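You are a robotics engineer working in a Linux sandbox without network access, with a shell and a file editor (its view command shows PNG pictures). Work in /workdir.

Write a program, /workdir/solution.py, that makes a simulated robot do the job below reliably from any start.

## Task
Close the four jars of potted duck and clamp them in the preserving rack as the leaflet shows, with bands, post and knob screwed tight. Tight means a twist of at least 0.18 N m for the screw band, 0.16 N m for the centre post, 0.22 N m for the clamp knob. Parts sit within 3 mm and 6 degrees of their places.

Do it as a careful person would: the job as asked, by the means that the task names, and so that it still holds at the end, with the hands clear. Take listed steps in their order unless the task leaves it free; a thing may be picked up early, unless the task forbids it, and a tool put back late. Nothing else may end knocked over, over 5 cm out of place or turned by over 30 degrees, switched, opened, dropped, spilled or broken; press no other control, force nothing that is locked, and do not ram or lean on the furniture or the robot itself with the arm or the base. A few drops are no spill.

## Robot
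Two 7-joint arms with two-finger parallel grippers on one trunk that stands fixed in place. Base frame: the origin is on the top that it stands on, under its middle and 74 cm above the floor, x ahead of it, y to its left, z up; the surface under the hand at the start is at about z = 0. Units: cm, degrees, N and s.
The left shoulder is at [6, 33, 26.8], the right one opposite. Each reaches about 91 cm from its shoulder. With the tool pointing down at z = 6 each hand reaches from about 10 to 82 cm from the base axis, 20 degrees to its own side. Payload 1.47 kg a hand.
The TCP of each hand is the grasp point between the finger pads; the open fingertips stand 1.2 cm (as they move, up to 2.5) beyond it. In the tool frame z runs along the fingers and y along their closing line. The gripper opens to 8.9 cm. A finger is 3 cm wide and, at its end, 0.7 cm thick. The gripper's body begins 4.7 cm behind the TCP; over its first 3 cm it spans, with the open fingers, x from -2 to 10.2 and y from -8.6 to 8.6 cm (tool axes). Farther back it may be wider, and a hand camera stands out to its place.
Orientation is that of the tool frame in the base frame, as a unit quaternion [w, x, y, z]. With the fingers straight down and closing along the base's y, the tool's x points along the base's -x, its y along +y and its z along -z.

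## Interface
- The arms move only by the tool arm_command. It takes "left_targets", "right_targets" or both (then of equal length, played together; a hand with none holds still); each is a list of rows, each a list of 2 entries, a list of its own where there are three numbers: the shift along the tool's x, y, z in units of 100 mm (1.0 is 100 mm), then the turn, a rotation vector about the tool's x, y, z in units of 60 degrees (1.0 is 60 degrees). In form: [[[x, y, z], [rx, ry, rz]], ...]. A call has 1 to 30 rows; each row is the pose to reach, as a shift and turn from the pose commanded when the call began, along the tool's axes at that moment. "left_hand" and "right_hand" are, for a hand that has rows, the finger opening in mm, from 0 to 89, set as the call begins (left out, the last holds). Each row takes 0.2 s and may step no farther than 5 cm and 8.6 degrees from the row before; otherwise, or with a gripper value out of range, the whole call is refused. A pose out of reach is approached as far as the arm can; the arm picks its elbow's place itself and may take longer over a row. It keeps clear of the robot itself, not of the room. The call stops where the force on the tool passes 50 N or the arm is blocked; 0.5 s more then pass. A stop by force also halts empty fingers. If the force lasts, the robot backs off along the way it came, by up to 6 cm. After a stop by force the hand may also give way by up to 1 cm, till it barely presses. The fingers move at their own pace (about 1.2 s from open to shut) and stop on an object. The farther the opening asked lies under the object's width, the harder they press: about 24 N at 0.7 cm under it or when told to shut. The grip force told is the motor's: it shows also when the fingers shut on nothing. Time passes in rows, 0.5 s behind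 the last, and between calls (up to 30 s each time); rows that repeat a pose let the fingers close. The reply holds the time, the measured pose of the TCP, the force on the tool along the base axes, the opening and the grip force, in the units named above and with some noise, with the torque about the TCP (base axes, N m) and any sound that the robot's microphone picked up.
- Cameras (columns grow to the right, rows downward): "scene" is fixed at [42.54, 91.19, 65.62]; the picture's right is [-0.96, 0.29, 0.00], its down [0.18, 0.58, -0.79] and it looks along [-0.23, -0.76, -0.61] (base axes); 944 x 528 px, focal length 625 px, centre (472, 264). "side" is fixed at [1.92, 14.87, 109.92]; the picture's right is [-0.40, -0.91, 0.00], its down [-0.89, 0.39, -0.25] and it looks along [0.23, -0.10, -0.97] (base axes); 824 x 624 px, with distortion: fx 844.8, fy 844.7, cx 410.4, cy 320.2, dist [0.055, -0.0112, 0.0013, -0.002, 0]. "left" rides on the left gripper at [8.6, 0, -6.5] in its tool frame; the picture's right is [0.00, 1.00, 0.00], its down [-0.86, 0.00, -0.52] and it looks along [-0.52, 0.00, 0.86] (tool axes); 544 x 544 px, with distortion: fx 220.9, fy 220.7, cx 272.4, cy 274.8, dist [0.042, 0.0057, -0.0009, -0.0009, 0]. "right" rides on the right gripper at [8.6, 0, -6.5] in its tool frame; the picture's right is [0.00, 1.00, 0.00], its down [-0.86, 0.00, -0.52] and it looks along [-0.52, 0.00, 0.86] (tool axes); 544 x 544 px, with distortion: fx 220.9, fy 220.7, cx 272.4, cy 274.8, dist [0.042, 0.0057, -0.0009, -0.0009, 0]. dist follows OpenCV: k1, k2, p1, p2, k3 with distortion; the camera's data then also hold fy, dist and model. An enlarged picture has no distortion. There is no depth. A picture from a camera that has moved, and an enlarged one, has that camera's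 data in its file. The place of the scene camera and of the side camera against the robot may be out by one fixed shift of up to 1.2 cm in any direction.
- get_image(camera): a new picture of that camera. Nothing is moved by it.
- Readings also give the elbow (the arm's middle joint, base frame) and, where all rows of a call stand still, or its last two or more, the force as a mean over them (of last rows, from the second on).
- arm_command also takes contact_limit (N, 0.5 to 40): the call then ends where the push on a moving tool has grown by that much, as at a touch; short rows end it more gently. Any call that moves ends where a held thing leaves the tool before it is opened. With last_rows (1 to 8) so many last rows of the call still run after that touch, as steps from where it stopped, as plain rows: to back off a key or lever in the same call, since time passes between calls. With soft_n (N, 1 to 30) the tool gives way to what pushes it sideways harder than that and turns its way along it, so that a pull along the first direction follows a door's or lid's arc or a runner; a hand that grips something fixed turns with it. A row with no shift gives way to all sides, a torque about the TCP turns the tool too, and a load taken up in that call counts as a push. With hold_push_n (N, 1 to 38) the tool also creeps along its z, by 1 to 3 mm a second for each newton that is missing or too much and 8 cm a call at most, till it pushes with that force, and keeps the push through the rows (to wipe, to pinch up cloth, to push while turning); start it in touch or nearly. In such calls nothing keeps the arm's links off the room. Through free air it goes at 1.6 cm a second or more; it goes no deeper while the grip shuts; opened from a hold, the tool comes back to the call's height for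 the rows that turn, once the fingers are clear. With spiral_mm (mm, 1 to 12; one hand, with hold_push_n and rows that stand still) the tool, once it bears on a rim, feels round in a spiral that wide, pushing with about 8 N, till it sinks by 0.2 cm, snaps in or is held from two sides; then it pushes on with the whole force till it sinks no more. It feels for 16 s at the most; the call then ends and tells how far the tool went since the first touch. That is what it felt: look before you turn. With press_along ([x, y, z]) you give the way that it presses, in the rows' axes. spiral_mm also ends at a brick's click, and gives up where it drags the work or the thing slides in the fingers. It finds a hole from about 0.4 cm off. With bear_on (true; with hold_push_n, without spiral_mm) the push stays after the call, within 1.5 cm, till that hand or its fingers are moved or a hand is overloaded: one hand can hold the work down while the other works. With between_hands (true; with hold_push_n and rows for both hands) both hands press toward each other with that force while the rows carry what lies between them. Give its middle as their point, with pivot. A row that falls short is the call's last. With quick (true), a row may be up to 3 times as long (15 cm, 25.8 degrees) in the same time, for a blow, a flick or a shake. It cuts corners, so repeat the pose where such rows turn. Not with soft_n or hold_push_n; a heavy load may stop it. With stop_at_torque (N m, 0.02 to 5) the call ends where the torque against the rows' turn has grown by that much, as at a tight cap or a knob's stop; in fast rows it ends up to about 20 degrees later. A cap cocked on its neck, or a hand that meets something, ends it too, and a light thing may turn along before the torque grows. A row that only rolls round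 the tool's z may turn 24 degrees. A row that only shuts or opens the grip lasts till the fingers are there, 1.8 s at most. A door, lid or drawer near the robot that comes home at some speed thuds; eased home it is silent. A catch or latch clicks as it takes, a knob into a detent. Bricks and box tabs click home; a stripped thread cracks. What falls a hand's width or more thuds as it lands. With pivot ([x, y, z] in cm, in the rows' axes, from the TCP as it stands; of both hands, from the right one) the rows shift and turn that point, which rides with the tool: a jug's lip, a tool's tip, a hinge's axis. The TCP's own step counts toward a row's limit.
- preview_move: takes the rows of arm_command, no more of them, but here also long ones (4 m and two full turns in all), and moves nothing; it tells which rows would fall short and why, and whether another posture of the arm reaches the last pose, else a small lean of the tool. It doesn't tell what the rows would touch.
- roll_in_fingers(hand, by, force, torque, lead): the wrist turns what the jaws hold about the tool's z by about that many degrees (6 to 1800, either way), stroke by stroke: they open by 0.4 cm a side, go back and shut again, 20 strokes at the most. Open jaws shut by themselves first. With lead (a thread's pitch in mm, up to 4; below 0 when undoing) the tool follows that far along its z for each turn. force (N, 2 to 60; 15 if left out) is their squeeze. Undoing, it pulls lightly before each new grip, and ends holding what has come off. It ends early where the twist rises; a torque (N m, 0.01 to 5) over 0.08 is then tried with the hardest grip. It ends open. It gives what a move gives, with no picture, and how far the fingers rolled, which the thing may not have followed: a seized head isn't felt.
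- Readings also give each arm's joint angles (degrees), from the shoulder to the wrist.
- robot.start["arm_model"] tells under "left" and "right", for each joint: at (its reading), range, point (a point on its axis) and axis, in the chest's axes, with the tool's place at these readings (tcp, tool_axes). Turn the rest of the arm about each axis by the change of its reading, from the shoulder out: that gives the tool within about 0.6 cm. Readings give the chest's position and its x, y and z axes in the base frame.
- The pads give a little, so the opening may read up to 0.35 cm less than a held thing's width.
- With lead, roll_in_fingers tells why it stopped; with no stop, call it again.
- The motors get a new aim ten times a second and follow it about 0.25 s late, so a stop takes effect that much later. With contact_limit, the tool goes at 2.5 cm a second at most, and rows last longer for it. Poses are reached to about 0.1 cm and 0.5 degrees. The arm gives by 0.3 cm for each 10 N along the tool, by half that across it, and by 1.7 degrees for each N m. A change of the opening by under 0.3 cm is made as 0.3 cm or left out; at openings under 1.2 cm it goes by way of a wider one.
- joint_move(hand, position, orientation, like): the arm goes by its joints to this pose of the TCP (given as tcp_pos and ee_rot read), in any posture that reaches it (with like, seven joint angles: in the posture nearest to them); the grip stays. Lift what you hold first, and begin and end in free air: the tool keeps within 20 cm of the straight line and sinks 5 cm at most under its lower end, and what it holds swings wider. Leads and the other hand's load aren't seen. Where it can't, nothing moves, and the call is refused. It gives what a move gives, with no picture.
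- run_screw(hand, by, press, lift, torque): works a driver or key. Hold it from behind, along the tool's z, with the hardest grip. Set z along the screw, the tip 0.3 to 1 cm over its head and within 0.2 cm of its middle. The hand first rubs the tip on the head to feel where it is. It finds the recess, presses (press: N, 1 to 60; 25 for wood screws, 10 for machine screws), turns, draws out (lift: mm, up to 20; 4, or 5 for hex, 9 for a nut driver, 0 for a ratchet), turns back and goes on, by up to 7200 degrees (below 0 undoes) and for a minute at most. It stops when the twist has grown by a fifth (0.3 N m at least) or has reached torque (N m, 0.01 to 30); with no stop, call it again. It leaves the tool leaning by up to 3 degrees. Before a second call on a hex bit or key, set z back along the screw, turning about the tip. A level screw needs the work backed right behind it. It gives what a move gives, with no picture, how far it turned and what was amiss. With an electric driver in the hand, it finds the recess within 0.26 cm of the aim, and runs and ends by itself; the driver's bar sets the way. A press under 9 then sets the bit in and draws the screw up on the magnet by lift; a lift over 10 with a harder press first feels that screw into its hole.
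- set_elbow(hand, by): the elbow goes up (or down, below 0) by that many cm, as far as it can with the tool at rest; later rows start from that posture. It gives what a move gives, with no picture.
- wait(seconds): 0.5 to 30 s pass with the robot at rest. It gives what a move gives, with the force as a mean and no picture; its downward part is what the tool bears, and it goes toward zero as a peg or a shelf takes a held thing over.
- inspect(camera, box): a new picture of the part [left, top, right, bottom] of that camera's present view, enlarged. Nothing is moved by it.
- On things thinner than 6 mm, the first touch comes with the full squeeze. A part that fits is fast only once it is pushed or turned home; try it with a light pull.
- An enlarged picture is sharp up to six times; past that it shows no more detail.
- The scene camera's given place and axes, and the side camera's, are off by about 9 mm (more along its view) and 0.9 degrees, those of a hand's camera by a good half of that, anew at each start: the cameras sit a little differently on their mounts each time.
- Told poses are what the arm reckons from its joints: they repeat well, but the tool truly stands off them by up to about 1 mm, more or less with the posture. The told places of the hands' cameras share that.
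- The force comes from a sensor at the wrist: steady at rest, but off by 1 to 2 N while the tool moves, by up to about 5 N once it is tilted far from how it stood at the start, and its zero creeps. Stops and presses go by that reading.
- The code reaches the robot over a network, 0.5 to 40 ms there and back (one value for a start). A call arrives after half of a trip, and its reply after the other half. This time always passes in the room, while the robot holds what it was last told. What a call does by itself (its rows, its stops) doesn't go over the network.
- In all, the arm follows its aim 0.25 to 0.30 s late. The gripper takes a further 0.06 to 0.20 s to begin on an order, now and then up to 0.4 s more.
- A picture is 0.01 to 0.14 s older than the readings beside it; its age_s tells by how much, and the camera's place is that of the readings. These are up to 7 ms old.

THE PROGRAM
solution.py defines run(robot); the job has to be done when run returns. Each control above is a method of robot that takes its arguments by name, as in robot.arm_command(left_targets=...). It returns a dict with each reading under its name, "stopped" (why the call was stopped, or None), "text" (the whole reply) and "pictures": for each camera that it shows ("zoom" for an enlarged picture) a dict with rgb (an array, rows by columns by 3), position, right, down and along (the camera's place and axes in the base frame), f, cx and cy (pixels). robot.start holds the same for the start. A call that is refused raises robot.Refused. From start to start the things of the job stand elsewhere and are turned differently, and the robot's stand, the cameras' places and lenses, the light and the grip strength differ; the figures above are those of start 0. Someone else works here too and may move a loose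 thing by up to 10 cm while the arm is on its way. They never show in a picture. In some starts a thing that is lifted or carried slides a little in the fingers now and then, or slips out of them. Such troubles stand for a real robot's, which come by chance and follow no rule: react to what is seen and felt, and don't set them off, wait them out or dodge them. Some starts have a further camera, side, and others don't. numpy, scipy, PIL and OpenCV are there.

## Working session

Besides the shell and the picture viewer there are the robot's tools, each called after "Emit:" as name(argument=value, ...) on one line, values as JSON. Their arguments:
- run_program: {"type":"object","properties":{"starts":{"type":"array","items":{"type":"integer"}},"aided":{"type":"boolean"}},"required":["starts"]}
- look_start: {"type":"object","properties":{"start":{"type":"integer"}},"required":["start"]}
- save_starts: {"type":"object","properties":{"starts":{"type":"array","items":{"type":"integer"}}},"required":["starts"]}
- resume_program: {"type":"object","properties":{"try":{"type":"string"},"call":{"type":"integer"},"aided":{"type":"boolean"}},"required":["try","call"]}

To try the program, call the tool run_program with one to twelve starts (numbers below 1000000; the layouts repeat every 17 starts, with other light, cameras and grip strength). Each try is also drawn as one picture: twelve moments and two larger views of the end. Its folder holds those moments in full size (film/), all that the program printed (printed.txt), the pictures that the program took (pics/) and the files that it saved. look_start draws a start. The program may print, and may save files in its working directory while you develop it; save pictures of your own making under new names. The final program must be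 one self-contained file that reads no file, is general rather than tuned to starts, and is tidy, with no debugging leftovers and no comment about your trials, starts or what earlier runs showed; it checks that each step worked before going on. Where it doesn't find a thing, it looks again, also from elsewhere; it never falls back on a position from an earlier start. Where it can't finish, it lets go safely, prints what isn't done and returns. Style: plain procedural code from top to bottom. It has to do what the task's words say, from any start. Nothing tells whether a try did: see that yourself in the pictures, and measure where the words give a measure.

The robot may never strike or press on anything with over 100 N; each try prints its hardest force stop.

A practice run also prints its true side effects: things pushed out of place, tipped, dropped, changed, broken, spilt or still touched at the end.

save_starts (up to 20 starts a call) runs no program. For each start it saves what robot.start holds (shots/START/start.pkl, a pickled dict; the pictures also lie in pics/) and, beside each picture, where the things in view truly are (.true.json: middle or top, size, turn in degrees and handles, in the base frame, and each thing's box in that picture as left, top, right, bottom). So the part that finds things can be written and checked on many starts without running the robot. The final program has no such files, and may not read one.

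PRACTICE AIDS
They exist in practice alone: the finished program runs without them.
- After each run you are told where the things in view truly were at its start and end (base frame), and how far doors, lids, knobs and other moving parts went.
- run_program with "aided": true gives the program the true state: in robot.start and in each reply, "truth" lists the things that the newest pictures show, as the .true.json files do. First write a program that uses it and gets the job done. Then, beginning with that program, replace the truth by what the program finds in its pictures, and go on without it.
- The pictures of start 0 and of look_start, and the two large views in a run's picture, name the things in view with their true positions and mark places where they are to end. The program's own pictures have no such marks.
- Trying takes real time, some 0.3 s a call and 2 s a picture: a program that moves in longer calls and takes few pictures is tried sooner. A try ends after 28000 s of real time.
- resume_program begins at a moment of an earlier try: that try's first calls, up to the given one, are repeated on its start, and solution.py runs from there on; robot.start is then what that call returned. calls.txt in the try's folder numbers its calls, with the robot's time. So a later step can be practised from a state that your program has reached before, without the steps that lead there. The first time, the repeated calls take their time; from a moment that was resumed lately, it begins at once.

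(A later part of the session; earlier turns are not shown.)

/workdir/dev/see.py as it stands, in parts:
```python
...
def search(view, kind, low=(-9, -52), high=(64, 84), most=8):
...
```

View /workdir/runs/020_start7/film.png

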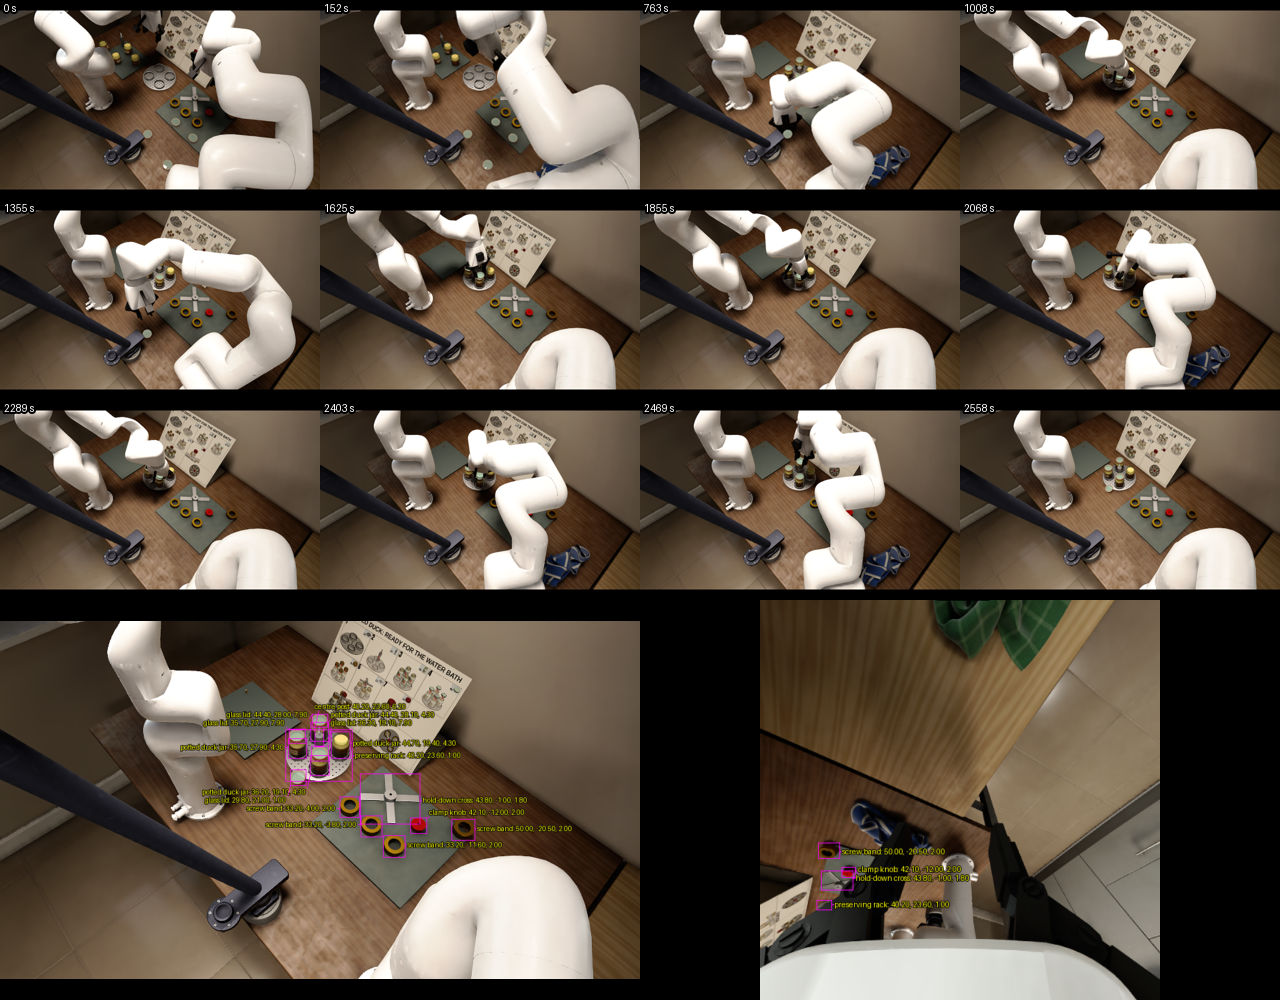

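```bash
cd /workdir && sed -n '412,441p' runs/020_start7/printed.txt | cut -c1-420; echo ...; sed -n '770,788p' runs/020_start7/printed.txt | cut -c1-420; echo ...; grep -n "left the tool" runs/020_start*/printed.txt | cut -c1-200; tail -40 runs/020_start7/printed.txt | grep -v "^---\|  thing" | head -12 | cut -c1-330
```

```text
[ 649] >> pick_up left lid [25.84 -3.95  0.98] lean 0.2 pitch 0
[ 659] joint r  [27.97, -74.0, 36.01] q [-80, -2, 17, 98, 1, 85, 0] gap 3.67 F [0.1, 0.4, -0.4] Tz 0.01   
[ 660] arm_c l  [44.24, 28.0, 22.03] q [12, -16, -4, 135, -2, 60, 56] gap 5.64 F [-0.7, -0.3, 0.0] Tz 0.0   
[ 663] joint l  [25.88, -3.91, 21.97] q [56, -9, 6, 128, 1, 61, 90] gap 5.64 F [-0.7, -0.2, 0.1] Tz 0.0   
[ 664] arm_c l {'left_hand': 61.0} [25.8, -3.99, 21.96] q [56, -9, 6, 128, 1, 61, 90] gap 6.12 F [-0.9, 0.0, 0.0] Tz 0.0   
[ 664]   fit#163 lid [25.8  -3.97  0.98] lean 0.2 score 0.70 delta [-0.04 -0.02  0.01 -0.   -0.    0.  ] TRUE off [ 0.   -0.03 -0.03] tilt 0 yaw 39.0
[ 672] arm_c l {'contact_limit': 6} [25.75, -4.0, 6.12] q [55, 8, 7, 139, -2, 34, 92] gap 6.12 F [-1.0, -0.2, 0.3] Tz 0.01   
[ 672]   fit#164 lid [25.84 -3.99  0.89] lean 0.1 score 0.67 delta [ 0.04 -0.02 -0.09 -0.3   0.12 -0.  ] TRUE off [-0.04 -0.01  0.06] tilt 0 yaw 39.0
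[ 672]   fit#165 lid [25.84 -3.99  0.89] lean 0.2 score 0.67 delta [ 0.04 -0.02 -0.1  -0.21 -0.01  0.  ] TRUE off [-0.04 -0.01  0.06] tilt 0 yaw 39.0
[ 673] arm_c l {'contact_limit': 6} [25.89, -3.98, 6.05] q [55, 8, 7, 139, -2, 33, 92] gap 6.12 F [-0.9, 0.0, 0.2] Tz 0.0   
[ 675] arm_c l {'contact_limit': 5} [25.85, -3.94, 3.96] q [55, 11, 7, 140, -3, 29, 93] gap 6.12 F [-1.1, -0.1, 0.1] Tz 0.0   
[ 677] arm_c l {'left_hand': 37.0} [25.85, -3.94, 4.01] q [55, 11, 7, 140, -3, 29, 93] gap 4.39 F [-0.9, -0.1, 0.2] Tz 0.0   
[ 678] arm_c l  [25.79, -3.97, 5.99] q [55, 8, 7, 140, -2, 33, 92] gap 4.39 F [-0.9, -0.1, -0.5] Tz 0.0   
[ 680] arm_c l  [25.84, -3.99, 22.09] q [53, -9, 8, 128, 2, 61, 90] gap 4.39 F [-0.5, -0.2, -0.2] Tz 0.0   
[ 680]   fit#166 lid [25.8  -4.01 18.99] lean 0.2 score 0.78 delta [ 0.05 -0.01 -0.02 -0.24 -0.27  0.  ] TRUE off [-0.    0.01 -0.04] tilt 0 yaw 39.0
[ 680] << pick_up True
[ 680] >> set_on left
[ 682] joint r  [27.97, -74.0, 36.01] q [-80, -2, 17, 98, 1, 85, 0] gap 3.67 F [0.3, 0.4, -0.4] Tz 0.02   
[ 683] joint l  [36.27, 23.47, 22.3] q [16, -30, 1, 146, 1, 64, 138] gap 3.72 F [-0.7, -1.2, 0.5] Tz 0.0  STOP stopped (left hand): the held thing left the tool; the commanded pose is now the measured one heard: thud | stopped (left hand): the held thing left the tool; the commanded pose is now the measured one
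[ 684] joint r  [27.99, -73.98, 36.0] q [-80, -2, 17, 98, 1, 85, 0] gap 3.67 F [0.0, 0.2, -0.4] Tz 0.01   
[ 688] joint l  [35.76, 27.72, 22.01] q [11, -34, -1, 148, 0, 65, -2] gap 3.72 F [-0.7, 0.0, 0.2] Tz 0.0   
[ 688] << set_on False
[ 688] TRUTH set_on [('rack', [40.2, 23.6, 1.0], -178.0, 0), ('jar', [35.8, 27.7, 4.3], -85.0, 0), ('lid', [35.6, 19.3, 8.3], 64.0, 23), ('jar', [36.0, 19.1, 4.3], -131.0, 0), ('lid', [8.4, -16.3, 0.7], -138.0, 0), ('jar', [44.7, 19.4, 4.3], 97.0, 0), ('lid', [11.4, 0.9, 0.7], 14.0, 0), ('jar', [44.4, 28.1, 4.3], 163.0, 0), ('lid', [44.4, 28.0, 7.9], -83.0, 0), ('cross', [43.8, -1.0, 1.8], -90.0, 0), ('band', [33.2, 
[ 689] arm_c l  [35.74, 27.75, 28.06] q [11, -35, -1, 140, 0, 75, -2] gap 3.76 F [-0.9, -0.1, 0.0] Tz 0.0   
[ 689] >> look_around left ['lid']
[ 689]   fit#167 lid [ -3.24 -16.95   0.11] lean 34.9 score 0.38 delta [-0.05  0.11  1.37  3.15  3.6   0.  ] TRUE off [12.02  0.65  0.05] tilt 0 yaw -138.0
[ 689]   fit#168 lid [ -3.27 -16.99   0.1 ] lean 34.9 score 0.32 delta [ -0.11   0.08   1.3   -0.72 -34.89  -0.  ] TRUE off [12.04  0.69  0.07] tilt 0 yaw -138.0
[ 689]   fit#169 lid [12.95 35.11  0.16] lean 49.4 score 0.56 delta [ 0.13  0.12 -0.03  0.75 -0.14  0.  ] TRUE off [ 23.13 -15.7    7.72] tilt 23 yaw 64.0
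[ 689]   fit#170 lid [12.77 35.04 -0.04] lean 49.0 score 0.44 delta [  0.86   0.34   0.35  15.5  -46.52   0.  ] TRUE off [ 23.3  -15.64   7.91] tilt 23 yaw 64.0
[ 689] << look_around 
...
[1339]   fit#244 lid [11.51  1.16  0.14] lean 0.4 score 0.76 delta [ 0.05  0.08  0.19  0.   -0.    0.  ] TRUE off [-0.12 -0.07 -0.09] tilt 0 yaw 13.0
[1347] arm_c r {'contact_limit': 6} [11.9, 2.4, 4.99] q [8, 39, 73, 131, -37, 66, -144] gap 6.12 F [-0.8, 0.6, -1.1] Tz 0.05   
[1347]   fit#245 lid [11.42  1.13  0.01] lean 0.4 score 0.65 delta [-0.1  -0.03 -0.13  0.05 -0.26 -0.  ] TRUE off [-0.02 -0.04  0.04] tilt 0 yaw 13.0
[1347]   fit#246 lid [11.42  1.14  0.01] lean 0.3 score 0.65 delta [-0.1  -0.04 -0.13 -0.31 -0.14 -0.  ] TRUE off [-0.02 -0.04  0.04] tilt 0 yaw 13.0
[1348] arm_c r {'contact_limit': 6} [11.85, 2.58, 4.87] q [9, 39, 73, 130, -37, 66, -144] gap 6.12 F [-0.7, 0.8, -0.8] Tz 0.04   
[1350] arm_c r {'contact_limit': 5} [11.59, 1.78, 2.92] q [11, 40, 70, 132, -39, 64, -143] gap 6.12 F [-0.7, 0.2, -1.2] Tz 0.04   
[1352] arm_c r {'right_hand': 37.0} [11.6, 1.8, 3.03] q [11, 40, 70, 132, -39, 64, -143] gap 4.44 F [-0.7, 0.3, -1.1] Tz 0.04   
[1354] arm_c r  [11.65, 1.86, 4.99] q [8, 38, 74, 132, -37, 66, -144] gap 3.64 F [-0.9, 0.6, -1.1] Tz 0.05  STOP stopped in row 4 (right hand): the held thing left the tool; the commanded pose is now the measured one stopped in row 4 (right hand): the held thing left the tool; the commanded pose is now the measured one
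[1355] arm_c r  [11.64, 1.87, 21.96] q [-12, 33, 104, 121, -23, 89, -148] gap 3.64 F [-0.8, 0.6, -1.4] Tz 0.05   
[1355] << pick_up False
[1355] TRUTH pick_up [('rack', [40.2, 23.6, 1.0], -178.0, 0), ('jar', [35.8, 27.7, 4.3], -85.0, 0), ('lid', [36.1, 19.0, 7.9], 169.0, 0), ('jar', [36.1, 19.0, 4.3], -30.0, 0), ('lid', [35.8, 27.7, 7.9], -135.0, 0), ('jar', [44.7, 19.4, 4.3], 97.0, 0), ('lid', [11.3, 1.1, 0.7], 13.0, 0), ('jar', [44.4, 28.1, 4.3], 163.0, 0), ('lid', [44.4, 28.0, 7.9], -83.0, 0), ('cross', [43.8, -1.0, 1.8], -90.0, 0), ('band', [33.2, 
[1356] arm_c r  [11.65, 1.84, 28.05] q [-14, 32, 110, 113, -20, 98, -149] gap 3.64 F [-1.0, 0.4, -1.1] Tz 0.05   
[1356] >> look_around right ['lid']
[1356]   fit#247 lid [11.53  1.14  0.08] lean 0.8 score 0.81 delta [-0.01 -0.03 -0.02 -3.68  1.09  0.  ] TRUE off [-0.22 -0.04 -0.03] tilt 0 yaw 13.0
[1356]   fit#248 lid [11.52  1.14  0.07] lean 0.5 score 0.81 delta [ 0.02  0.06 -0.02  0.27 -0.45 -0.  ] TRUE off [-0.22 -0.04 -0.02] tilt 0 yaw 13.0
[1356]   fit#249 lid [52.88  2.32  0.36] lean 39.6 score 0.49 delta [ 0.04 -0.03  0.14  0.2  -0.09  0.  ] TRUE off [-17.2   16.68   7.04] tilt 0 yaw 169.0
[1356]   fit#250 lid [52.85  2.32  0.4 ] lean 39.6 score 0.41 delta [-0.74 -0.03  0.41  0.25 39.59  0.  ] TRUE off [-17.16  16.68   7.  ] tilt 0 yaw 169.0
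[1356] << look_around 
[1356] >> pick_up right lid [11.52  1.14  0.07] lean 0.5 pitch 20
...
runs/020_start7/printed.txt:430:[ 683] joint l  [36.27, 23.47, 22.3] q [16, -30, 1, 146, 1, 64, 138] gap 3.72 F [-0.7, -1.2, 0.5] Tz 0.0  STOP stopped (left hand): the held thing left the tool; the co
runs/020_start7/printed.txt:777:[1354] arm_c r  [11.65, 1.86, 4.99] q [8, 38, 74, 132, -37, 66, -144] gap 3.64 F [-0.9, 0.6, -1.1] Tz 0.05  STOP stopped in row 4 (right hand): the held thing left the 
runs/020_start7/printed.txt:1373:[2550] arm_c l  [36.15, 19.19, 21.76] q [22, -35, 3, 153, 0, 52, 13] gap 3.67 F [0.0, 0.1, 0.2] Tz 0.01  STOP stopped in row 3 (left hand): the held thing left the too
[2527]   fit#381 lid [36.16 19.13  9.38] lean 0.4 score 0.71 delta [ 0.01 -0.01  0.02 -0.08 -0.17  0.  ] TRUE off [ 0.04 -0.03  0.07] tilt 0 yaw -131.0
[2527] >> lower_onto left goal [36.21 19.16  7.25]
[2529] arm_c l {'contact_limit': 5} [35.9, 19.22, 11.91] q [23, -24, 3, 163, -1, 31, 14] gap 4.39 F [-0.5, 0.6, 0.9] Tz 0.01  STOP stopped in row 3 (left hand): the force on the tool changed by as much as was asked; the commanded pose now lies on the row's line, as far along as the tool got stopped in row 3 (left hand): the forc
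[2530] arm_c l {'contact_limit': 5} [35.95, 19.19, 11.91] q [23, -24, 3, 163, -1, 31, 14] gap 4.39 F [-0.5, 0.3, 0.7] Tz 0.02  STOP stopped in row 1 (left hand): the force on the tool changed by as much as was asked; the commanded pose now lies on the row's line, as far along as the tool got stopped in row 1 (left hand): the for
[2531] arm_c l {'contact_limit': 4} [35.91, 19.23, 11.91] q [23, -24, 3, 163, -1, 31, 14] gap 4.39 F [-0.5, 0.6, 1.0] Tz 0.01  STOP stopped in row 3 (left hand): the force on the tool changed by as much as was asked; the commanded pose now lies on the row's line, as far along as the tool got stopped in row 3 (left hand): the for
[2548] arm_c l {'hold_push_n': 6, 'spiral_mm': 3, 'press_along': [-0.17491521762393325, -0.004620401974971822, 0.9845726578212303]} [36.21, 19.17, 11.89] q [22, -24, 3, 163, -1, 30, 13] gap 4.39 F [-0.4, 2.0, 6.4] Tz 0.03   the left tool went since the first touch: [0.24, 0.0, -0.02]
[2548] << lower_onto False
[2548] TRUTH lower_onto [('rack', [40.2, 23.6, 1.0], -178.0, 0), ('jar', [35.8, 27.7, 4.3], -85.0, 0), ('lid', [36.3, 19.2, 7.9], 38.0, 0), ('jar', [36.2, 19.1, 4.3], -162.0, 0), ('lid', [35.8, 27.7, 7.9], -135.0, 0), ('jar', [44.7, 19.4, 4.3], 97.0, 0), ('lid', [36.5, 19.1, 9.2], -132.0, 0), ('jar', [44.4, 28.1, 4.3], 163.0, 0)
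[2550] arm_c l  [36.15, 19.19, 21.76] q [22, -35, 3, 153, 0, 52, 13] gap 3.67 F [0.0, 0.1, 0.2] Tz 0.01  STOP stopped in row 3 (left hand): the held thing left the tool; the commanded pose is now the measured one stopped in row 3 (left hand): the held thing left the tool; the commanded pose is now the measured one
[2550] << set_on False
[2550] TRUTH set_on [('rack', [40.2, 23.6, 1.0], -178.0, 0), ('jar', [35.7, 27.9, 4.3], -86.0, 0), ('lid', [36.3, 19.1, 7.9], 39.0, 0), ('jar', [36.2, 19.1, 4.3], -161.0, 0), ('lid', [35.7, 27.9, 7.9], -137.0, 0), ('jar', [44.7, 19.4, 4.3], 97.0, 0), ('lid', [34.8, 23.7, 2.8], 170.0, 74), ('jar', [44.4, 28.1, 4.3], 163.0, 0), ('
[2551] arm_c l  [36.19, 19.25, 27.77] q [22, -38, 3, 144, 0, 63, 12] gap 3.67 F [-0.1, 0.4, 0.2] Tz 0.01   
```

```bash
cd /workdir && for s in 4 5 6 7 9 12 13 15; do echo "== $s"; awk '/>> screw_home post/{c=1} /<< screw_home/{c=0} c' runs/020_start$s/printed.txt | grep "roll_\|TRUTH\|<< " | sed 's/.*Tz//' | cut -c1-200;  awk '/>> twist_tight/{c=1} /<< twist_tight/{c=0} c && /arm_c/ {for(i=1;i<=NF;i++) if($i=="Tz") printf "%s ", $(i+1)}' runs/020_start$s/printed.txt; echo; done
```

```text
== 4
 0.02   fingers rolled: 1210.0 | strokes: 7
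 0.01  STOP the twist at the wrist rose to the torque asked for fingers rolled: 227.0 | strokes: 4 | stopped: the twist at the wrist rose to the torque asked for
[ 362] TRUTH before twist [('rack', [35.2, 15.8, 1.0], -97.0, 0), ('cross', [43.8, -6.0, 1.8], -90.0, 0), ('post', [35.2, 15.8, 6.2], -125.0, 0), ('knob', [43.9, -16.5, 2.0], 153.0, 0)]
[ 367] TRUTH after twist [('rack', [35.2, 15.8, 1.0], -97.0, 0), ('cross', [43.8, -6.0, 1.8], -90.0, 0), ('post', [35.2, 15.8, 6.2], -126.0, 0), ('knob', [43.9, -16.5, 2.0], 153.0, 0)]
[ 367] << twist_tight True
[ 370] << gone_down True
0.02 0.03 0.29 
== 5
 0.02   fingers rolled: 1210.0 | strokes: 7
 0.02  STOP the twist at the wrist rose to the torque asked for fingers rolled: 216.0 | strokes: 4 | stopped: the twist at the wrist rose to the torque asked for
[ 366] TRUTH before twist [('rack', [36.5, 22.1, 1.0], -83.0, 0), ('cross', [43.8, -1.0, 1.8], -90.0, 0), ('post', [36.5, 22.1, 6.2], 85.0, 0), ('knob', [35.9, -20.2, 2.0], 154.0, 0)]
[ 416] TRUTH after twist [('rack', [36.5, 22.1, 1.0], -83.0, 0), ('cross', [43.8, -1.0, 1.8], -90.0, 0), ('post', [36.5, 22.1, 6.2], 85.0, 0), ('knob', [35.9, -20.2, 2.0], 154.0, 0)]
[ 416] << twist_tight True
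[ 419] << gone_down True
0.02 0.0 0.15 0.23 0.23 0.2 0.17 0.18 0.16 0.14 0.12 0.11 0.1 0.08 0.05 0.03 0.03 0.02 0.02 0.02 0.0 0.15 0.21 0.2 0.2 0.2 0.16 0.15 0.15 0.13 0.1 0.1 0.07 0.04 -0.01 0.0 
== 6
 0.0   fingers rolled: 1130.0 | strokes: 7
 0.0  STOP the twist at the wrist rose to the torque asked for fingers rolled: 283.0 | strokes: 4 | stopped: the twist at the wrist rose to the torque asked for
[ 357] TRUTH before twist [('rack', [33.7, 10.2, 1.0], -85.0, 0), ('cross', [43.8, -11.0, 1.8], -90.0, 0), ('post', [33.7, 10.2, 6.2], -38.0, 0), ('knob', [40.5, -29.1, 2.0], 118.0, 0)]
[ 361] TRUTH after twist [('rack', [33.7, 10.2, 1.0], -85.0, 0), ('cross', [43.8, -11.0, 1.8], -90.0, 0), ('post', [33.7, 10.2, 6.2], -38.0, 0), ('knob', [40.5, -29.1, 2.0], 118.0, 0)]
[ 361] << twist_tight True
[ 365] << gone_down True
0.0 0.01 0.26 
== 7
 0.0   fingers rolled: 1010.0 | strokes: 7
 0.0  STOP the twist at the wrist rose to the torque asked for fingers rolled: 413.0 | strokes: 5 | stopped: the twist at the wrist rose to the torque asked for
[ 367] TRUTH before twist [('rack', [40.2, 23.6, 1.0], -178.0, 0), ('cross', [43.8, -1.0, 1.8], -90.0, 0), ('post', [40.2, 23.6, 6.2], 112.0, 0), ('knob', [42.1, -12.0, 2.0], 134.0, 0)]
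[ 397] TRUTH after twist [('rack', [40.2, 23.6, 1.0], -178.0, 0), ('cross', [43.8, -1.0, 1.8], -90.0, 0), ('post', [40.2, 23.6, 6.2], 112.0, 0), ('knob', [42.1, -12.0, 2.0], 134.0, 0)]
[ 397] << twist_tight True
[ 400] << gone_down True
0.0 0.03 0.2 0.21 0.17 0.19 0.17 0.14 0.12 0.1 0.08 0.07 0.06 0.03 0.02 0.05 0.17 0.0 0.01 0.01 0.01 0.25 
== 9
 0.0   fingers rolled: 1210.0 | strokes: 7
 0.0  STOP the twist at the wrist rose to the torque asked for fingers rolled: 212.0 | strokes: 4 | stopped: the twist at the wrist rose to the torque asked for
[ 366] TRUTH before twist [('rack', [36.7, 6.5, 1.0], -92.0, 0), ('cross', [43.8, -16.0, 1.8], -90.0, 0), ('post', [36.7, 6.5, 6.2], -164.0, 0), ('knob', [43.3, -35.5, 2.0], 161.0, 0)]
[ 371] TRUTH after twist [('rack', [36.7, 6.5, 1.0], -92.0, 0), ('cross', [43.8, -16.0, 1.8], -90.0, 0), ('post', [36.7, 6.5, 6.2], -164.0, 0), ('knob', [43.3, -35.5, 2.0], 161.0, 0)]
[ 371] << twist_tight True
[ 374] << gone_down True
0.01 -0.02 0.15 0.25 
== 12
 0.01   fingers rolled: 1030.0 | strokes: 7
 0.0  STOP the twist at the wrist rose to the torque asked for fingers rolled: 395.0 | strokes: 5 | stopped: the twist at the wrist rose to the torque asked for
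[ 352] TRUTH before twist [('rack', [30.8, 35.9, 1.0], -89.0, 0), ('cross', [38.8, 14.0, 1.8], -90.0, 0), ('post', [30.8, 35.9, 6.2], 20.0, 0), ('knob', [46.8, -7.6, 1.1], -14.0, 6)]
[ 358] TRUTH after twist [('rack', [30.8, 35.9, 1.0], -89.0, 0), ('cross', [38.8, 14.0, 1.8], -90.0, 0), ('post', [30.8, 35.9, 6.2], 20.0, 0), ('knob', [46.8, -7.6, 1.1], -14.0, 6)]
[ 358] << twist_tight True
[ 361] << gone_down True
0.01 0.0 0.16 0.28 
== 13
 0.02   fingers rolled: 1030.0 | strokes: 7
 0.02  STOP the twist at the wrist rose to the torque asked for fingers rolled: 377.0 | strokes: 5 | stopped: the twist at the wrist rose to the torque asked for
[ 375] TRUTH before twist [('rack', [34.1, 13.4, 1.0], -96.0, 0), ('cross', [43.8, -11.0, 1.8], -90.0, 0), ('post', [34.1, 13.4, 6.2], 158.0, 0), ('knob', [44.7, -29.6, 2.0], -16.0, 0)]
[ 385] TRUTH after twist [('rack', [34.1, 13.4, 1.0], -96.0, 0), ('cross', [43.8, -11.0, 1.8], -90.0, 0), ('post', [34.1, 13.4, 6.2], 152.0, 0), ('knob', [44.7, -29.6, 2.0], -16.0, 0)]
[ 385] << twist_tight True
[ 388] << gone_down True
0.02 0.01 0.19 0.23 0.23 0.25 0.29 
== 15
 -0.01   fingers rolled: 1190.0 | strokes: 7
 -0.01  STOP the twist at the wrist rose to the torque asked for fingers rolled: 233.0 | strokes: 4 | stopped: the twist at the wrist rose to the torque asked for
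[ 372] TRUTH before twist [('rack', [34.1, 20.9, 1.0], -98.0, 0), ('cross', [44.0, -2.0, 1.8], -89.0, 0), ('post', [34.1, 20.9, 6.2], 28.0, 0), ('knob', [40.9, -12.5, 2.0], -55.0, 0)]
[ 378] TRUTH after twist [('rack', [34.1, 20.9, 1.0], -98.0, 0), ('cross', [44.0, -2.0, 1.8], -89.0, 0), ('post', [34.1, 20.9, 6.2], 28.0, 0), ('knob', [40.9, -12.5, 2.0], -55.0, 0)]
[ 378] << twist_tight True
[ 381] << gone_down True
-0.01 -0.03 0.15 0.26 
```

```bash
cd /workdir && cat > dev/slides.py <<'EOF'
import sys,re,glob
import numpy as np
for f in sys.argv[1:]:
    L=open(f).read().split('\n'); out=[]; n=0
    kind=None; held=False
    for i,l in enumerate(L):
        m=re.search(r'>> pick_up (\w+) (\w+)',l)
        if m: kind=m.group(2); held=False; first=True
        if kind and i+1<len(L) and '<< pick_up True' in L[i+1]: held=True; n+=1
        if '>> lower_onto' in l or '<< set_on' in l: held=False
        m=re.search(r'\[ *(\d+)\] +fit#\d+ (\w+) \[(.*?)\] lean (\S+) score (\S+) delta \[(.*?)\](.*)',l)
        if m and held and m.group(2)==kind:
            d=np.array(m.group(6).split(),float)
            if np.abs(d[:3]).max()>0.2 or np.abs(d[3:]).max()>2 or float(m.group(5))<0.5:
                out.append('   t%s %s %s score %s d %s %s'%(m.group(1),kind,'first' if first else 'later',m.group(5),d,m.group(7)))
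            first=False
    print(f,n,'carries'); print('\n'.join(out))
EOF
python3 dev/slides.py runs/020_start*/printed.txt runs/017_start*/printed.txt | cut -c1-200; grep -n "stops so far" runs/020_start12/printed.txt | head -2 | cut -c1-500; for s in 4 5 6 9 12 13 15; do echo == $s; grep "<< .* False\|REFUSED joint\|spiral" runs/020_start$s/printed.txt | cut -c1-150; done
```

```text
runs/020_start12/printed.txt 10 carries
   t605 lid later score 0.72 d [-0.08  0.06 -0.28  0.18  0.54 -0.  ]  TRUE off [0.02 0.04 0.03] tilt 1 yaw 10.0
   t733 lid later score 0.70 d [-0.02  0.16 -0.42  0.49  2.07 -0.  ]  TRUE off [ 0.04 -0.02  0.05] tilt 3 yaw -116.0
runs/020_start13/printed.txt 10 carries

runs/020_start15/printed.txt 10 carries

runs/020_start4/printed.txt 10 carries

runs/020_start5/printed.txt 10 carries

runs/020_start6/printed.txt 10 carries

runs/020_start7/printed.txt 21 carries
   t781 lid later score 0.75 d [-0.03 -0.   -0.34 -0.2  -0.08  0.  ]  TRUE off [-0.12 -0.09  0.07] tilt 1 yaw -148.0
   t1536 lid later score 0.76 d [-0.12 -0.03 -0.44 -0.09  2.52  0.  ]  TRUE off [-0.   -0.05 -0.04] tilt 3 yaw 47.0
   t2522 lid later score 0.76 d [ 0.09  0.   -0.31 -0.08 -0.17  0.  ]  TRUE off [-0.01  0.01  0.01] tilt 0 yaw -131.0
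runs/020_start9/printed.txt 11 carries

runs/017_start0/printed.txt 15 carries

runs/017_start1/printed.txt 15 carries

runs/017_start2/printed.txt 15 carries
   t1446 cross later score 0.71 d [ 0.03  0.05 -0.31  0.39  0.32 -4.13] 
   t1450 cross later score 0.71 d [ 0.03  0.01 -0.02  0.21  0.3  -3.9 ] 
runs/017_start3/printed.txt 15 carries

407:[ 696] joint r  [13.55, 10.64, 20.71] q [25, 17, 69, 110, -28, 82, -5] gap 8.89 F [-1.8, -1.2, 0.1] Tz 0.11  DIFF 19 STOP stopped (left hand): the arm was blocked; the commanded pose is now the measured one the left upper arm leant on something, up to 13 N | stops so far: 1 | stopped (left hand): the arm was blocked; the commanded pose is now the measured one
411:[ 712] joint r  [11.98, 4.14, 21.98] q [76, -6, -4, 124, 14, 78, 38] gap 8.89 F [-0.8, -0.5, -0.8] Tz 0.01   stops so far: 1
== 4
[ 474] arm_c l {'hold_push_n': 6, 'spiral_mm': 3, 'press_along': [-0.000374264230546766, -0.001965387563619916, 0.9999979985870026]} [31.42, 20.53, 6.
[ 693] << pick_up False
[ 697] REFUSED joint_move {'hand': 'left', 'position': [15.5, -21.0, 22.0], 'orientation': [-0.0028539715643894634, 0.9245129060018142, 0.381086191310
[ 697] << pick_up False
[ 697] REFUSED joint_move {'hand': 'left', 'position': [15.5, -21.0, 22.0], 'orientation': [0.004827606229723894, 0.0017180398601436843, 0.99997392311
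[ 697] << pick_up False
== 5
[ 644] << pick_up False
[ 792] << pick_up False
[ 963] arm_c l {'hold_push_n': 6, 'spiral_mm': 3, 'press_along': [-0.0018263690524361748, -0.005351221359326122, 0.9999840142752523]} [40.45, 27.01, 9
== 6
[ 376] REFUSED joint_move {'hand': 'right', 'position': [25.1, 30.3, 22.0], 'orientation': [-0.0018084869036374995, -0.1305195436332988, 0.99144276279
[ 376] << pick_up False
[ 693] REFUSED joint_move {'hand': 'left', 'position': [16.1, -23.8, 22.0], 'orientation': [0.05126893913860128, 0.7916647495256687, 0.605141631571557
[ 693] << pick_up False
[ 750] REFUSED joint_move {'hand': 'left', 'position': [16.6, -24.5, 22.0], 'orientation': [-0.003056088252730009, 0.996279788872801, -0.0015675909494
[ 750] << pick_up False
== 9
[ 531] REFUSED joint_move {'hand': 'right', 'position': [20.9, 34.2, 22.0], 'orientation': [-0.08545108317126442, 0.9654184982743144, -0.2455094404884
[ 531] << pick_up False
[ 688] REFUSED joint_move {'hand': 'left', 'position': [21.0, -20.3, 22.0], 'orientation': [0.005899811427579162, 0.9907732883911111, 0.00149432033350
[ 688] << pick_up False
[ 696] REFUSED joint_move {'hand': 'left', 'position': [22.3, -34.6, 22.0], 'orientation': [0.06925888941600819, 0.9875011855992167, 0.130785461852780
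[ 696] << pick_up False
[ 749] REFUSED joint_move {'hand': 'left', 'position': [21.8, -33.7, 22.0], 'orientation': [-0.0509712955461037, -0.3546879383533791, 0.91557537954625
[ 749] << pick_up False
[ 779] REFUSED joint_move {'hand': 'right', 'position': [39.8, -16.6, 25.0], 'orientation': [0.058688903245186934, 0.8308000883923915, -0.040521108926
[ 779] REFUSED joint_move {'hand': 'right', 'position': [41.5, 2.3, 22.0], 'orientation': [0.038636589421602544, 0.9560274986945507, 0.236683506331979
[ 779] REFUSED joint_move {'hand': 'right', 'position': [39.3, -16.3, 25.0], 'orientation': [0.195872293275395, 0.772720757101732, 0.30783764345633263
[ 779] REFUSED joint_move {'hand': 'right', 'position': [40.7, 2.8, 22.0], 'orientation': [0.13342244758309643, 0.6143838201776988, 0.7697663117409775
[ 779] REFUSED joint_move {'hand': 'right', 'position': [41.1, 1.3, 22.0], 'orientation': [-0.09205226667646446, 0.8433740393997069, -0.50865300934135
[ 779] << set_on False
[ 806] REFUSED joint_move {'hand': 'left', 'position': [21.9, -33.8, 22.0], 'orientation': [0.18029828316977253, 0.9156962413261117, 0.355827313370829
[ 806] << pick_up False
[ 809] REFUSED joint_move {'hand': 'left', 'position': [22.5, -34.7, 22.0], 'orientation': [0.06658951365835682, 0.9875834736484661, 0.132142023676556
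[ 809] << pick_up False
[ 812] REFUSED joint_move {'hand': 'left', 'position': [22.5, -34.7, 22.0], 'orientation': [-0.05275608804524463, -0.1321420236765561, 0.9875834736484
[ 812] << pick_up False
[ 831] << pick_up False
[ 840] << pick_up False
[ 864] << pick_up False
[ 874] REFUSED joint_move {'hand': 'left', 'position': [18.0, -33.8, 22.0], 'orientation': [0.023707827093048438, 0.9756741473616981, 0.13413248419755
[ 874] << pick_up False
== 12
[  68] REFUSED joint_move {'hand': 'right', 'position': [22.7, 30.6, 18.4], 'orientation': [-0.16779337501304487, 0.9811782541990738, -0.0844721485450
[ 696] << pick_up False
== 13
[ 401] REFUSED joint_move {'hand': 'right', 'position': [24.4, 31.5, 22.0], 'orientation': [0.0037798912726320377, -0.258815085209133, 0.9659064988092
[ 401] << pick_up False
[ 467] << pick_up False
[ 660] << pick_up False
[ 777] REFUSED joint_move {'hand': 'left', 'position': [13.8, -23.1, 22.0], 'orientation': [0.029370519551548714, 0.9211521091764884, 0.38039950135231
[ 777] << pick_up False
[ 846] REFUSED joint_move {'hand': 'left', 'position': [14.7, -23.6, 22.0], 'orientation': [-0.005151680908880428, 0.9851250328377933, -0.000372995007
[ 846] << pick_up False
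== 15
[ 568] << pick_up False
[ 687] REFUSED joint_move {'hand': 'left', 'position': [16.0, -20.8, 22.0], 'orientation': [0.05387165050552317, 0.788695100439769, -0.608931797376270
[ 687] << pick_up False
[ 701] REFUSED joint_move {'hand': 'left', 'position': [16.9, -21.7, 22.0], 'orientation': [-0.08987746630179962, 0.1330926377831899, 0.98693442058785
[ 701] << pick_up False
[ 782] << pick_up False
```

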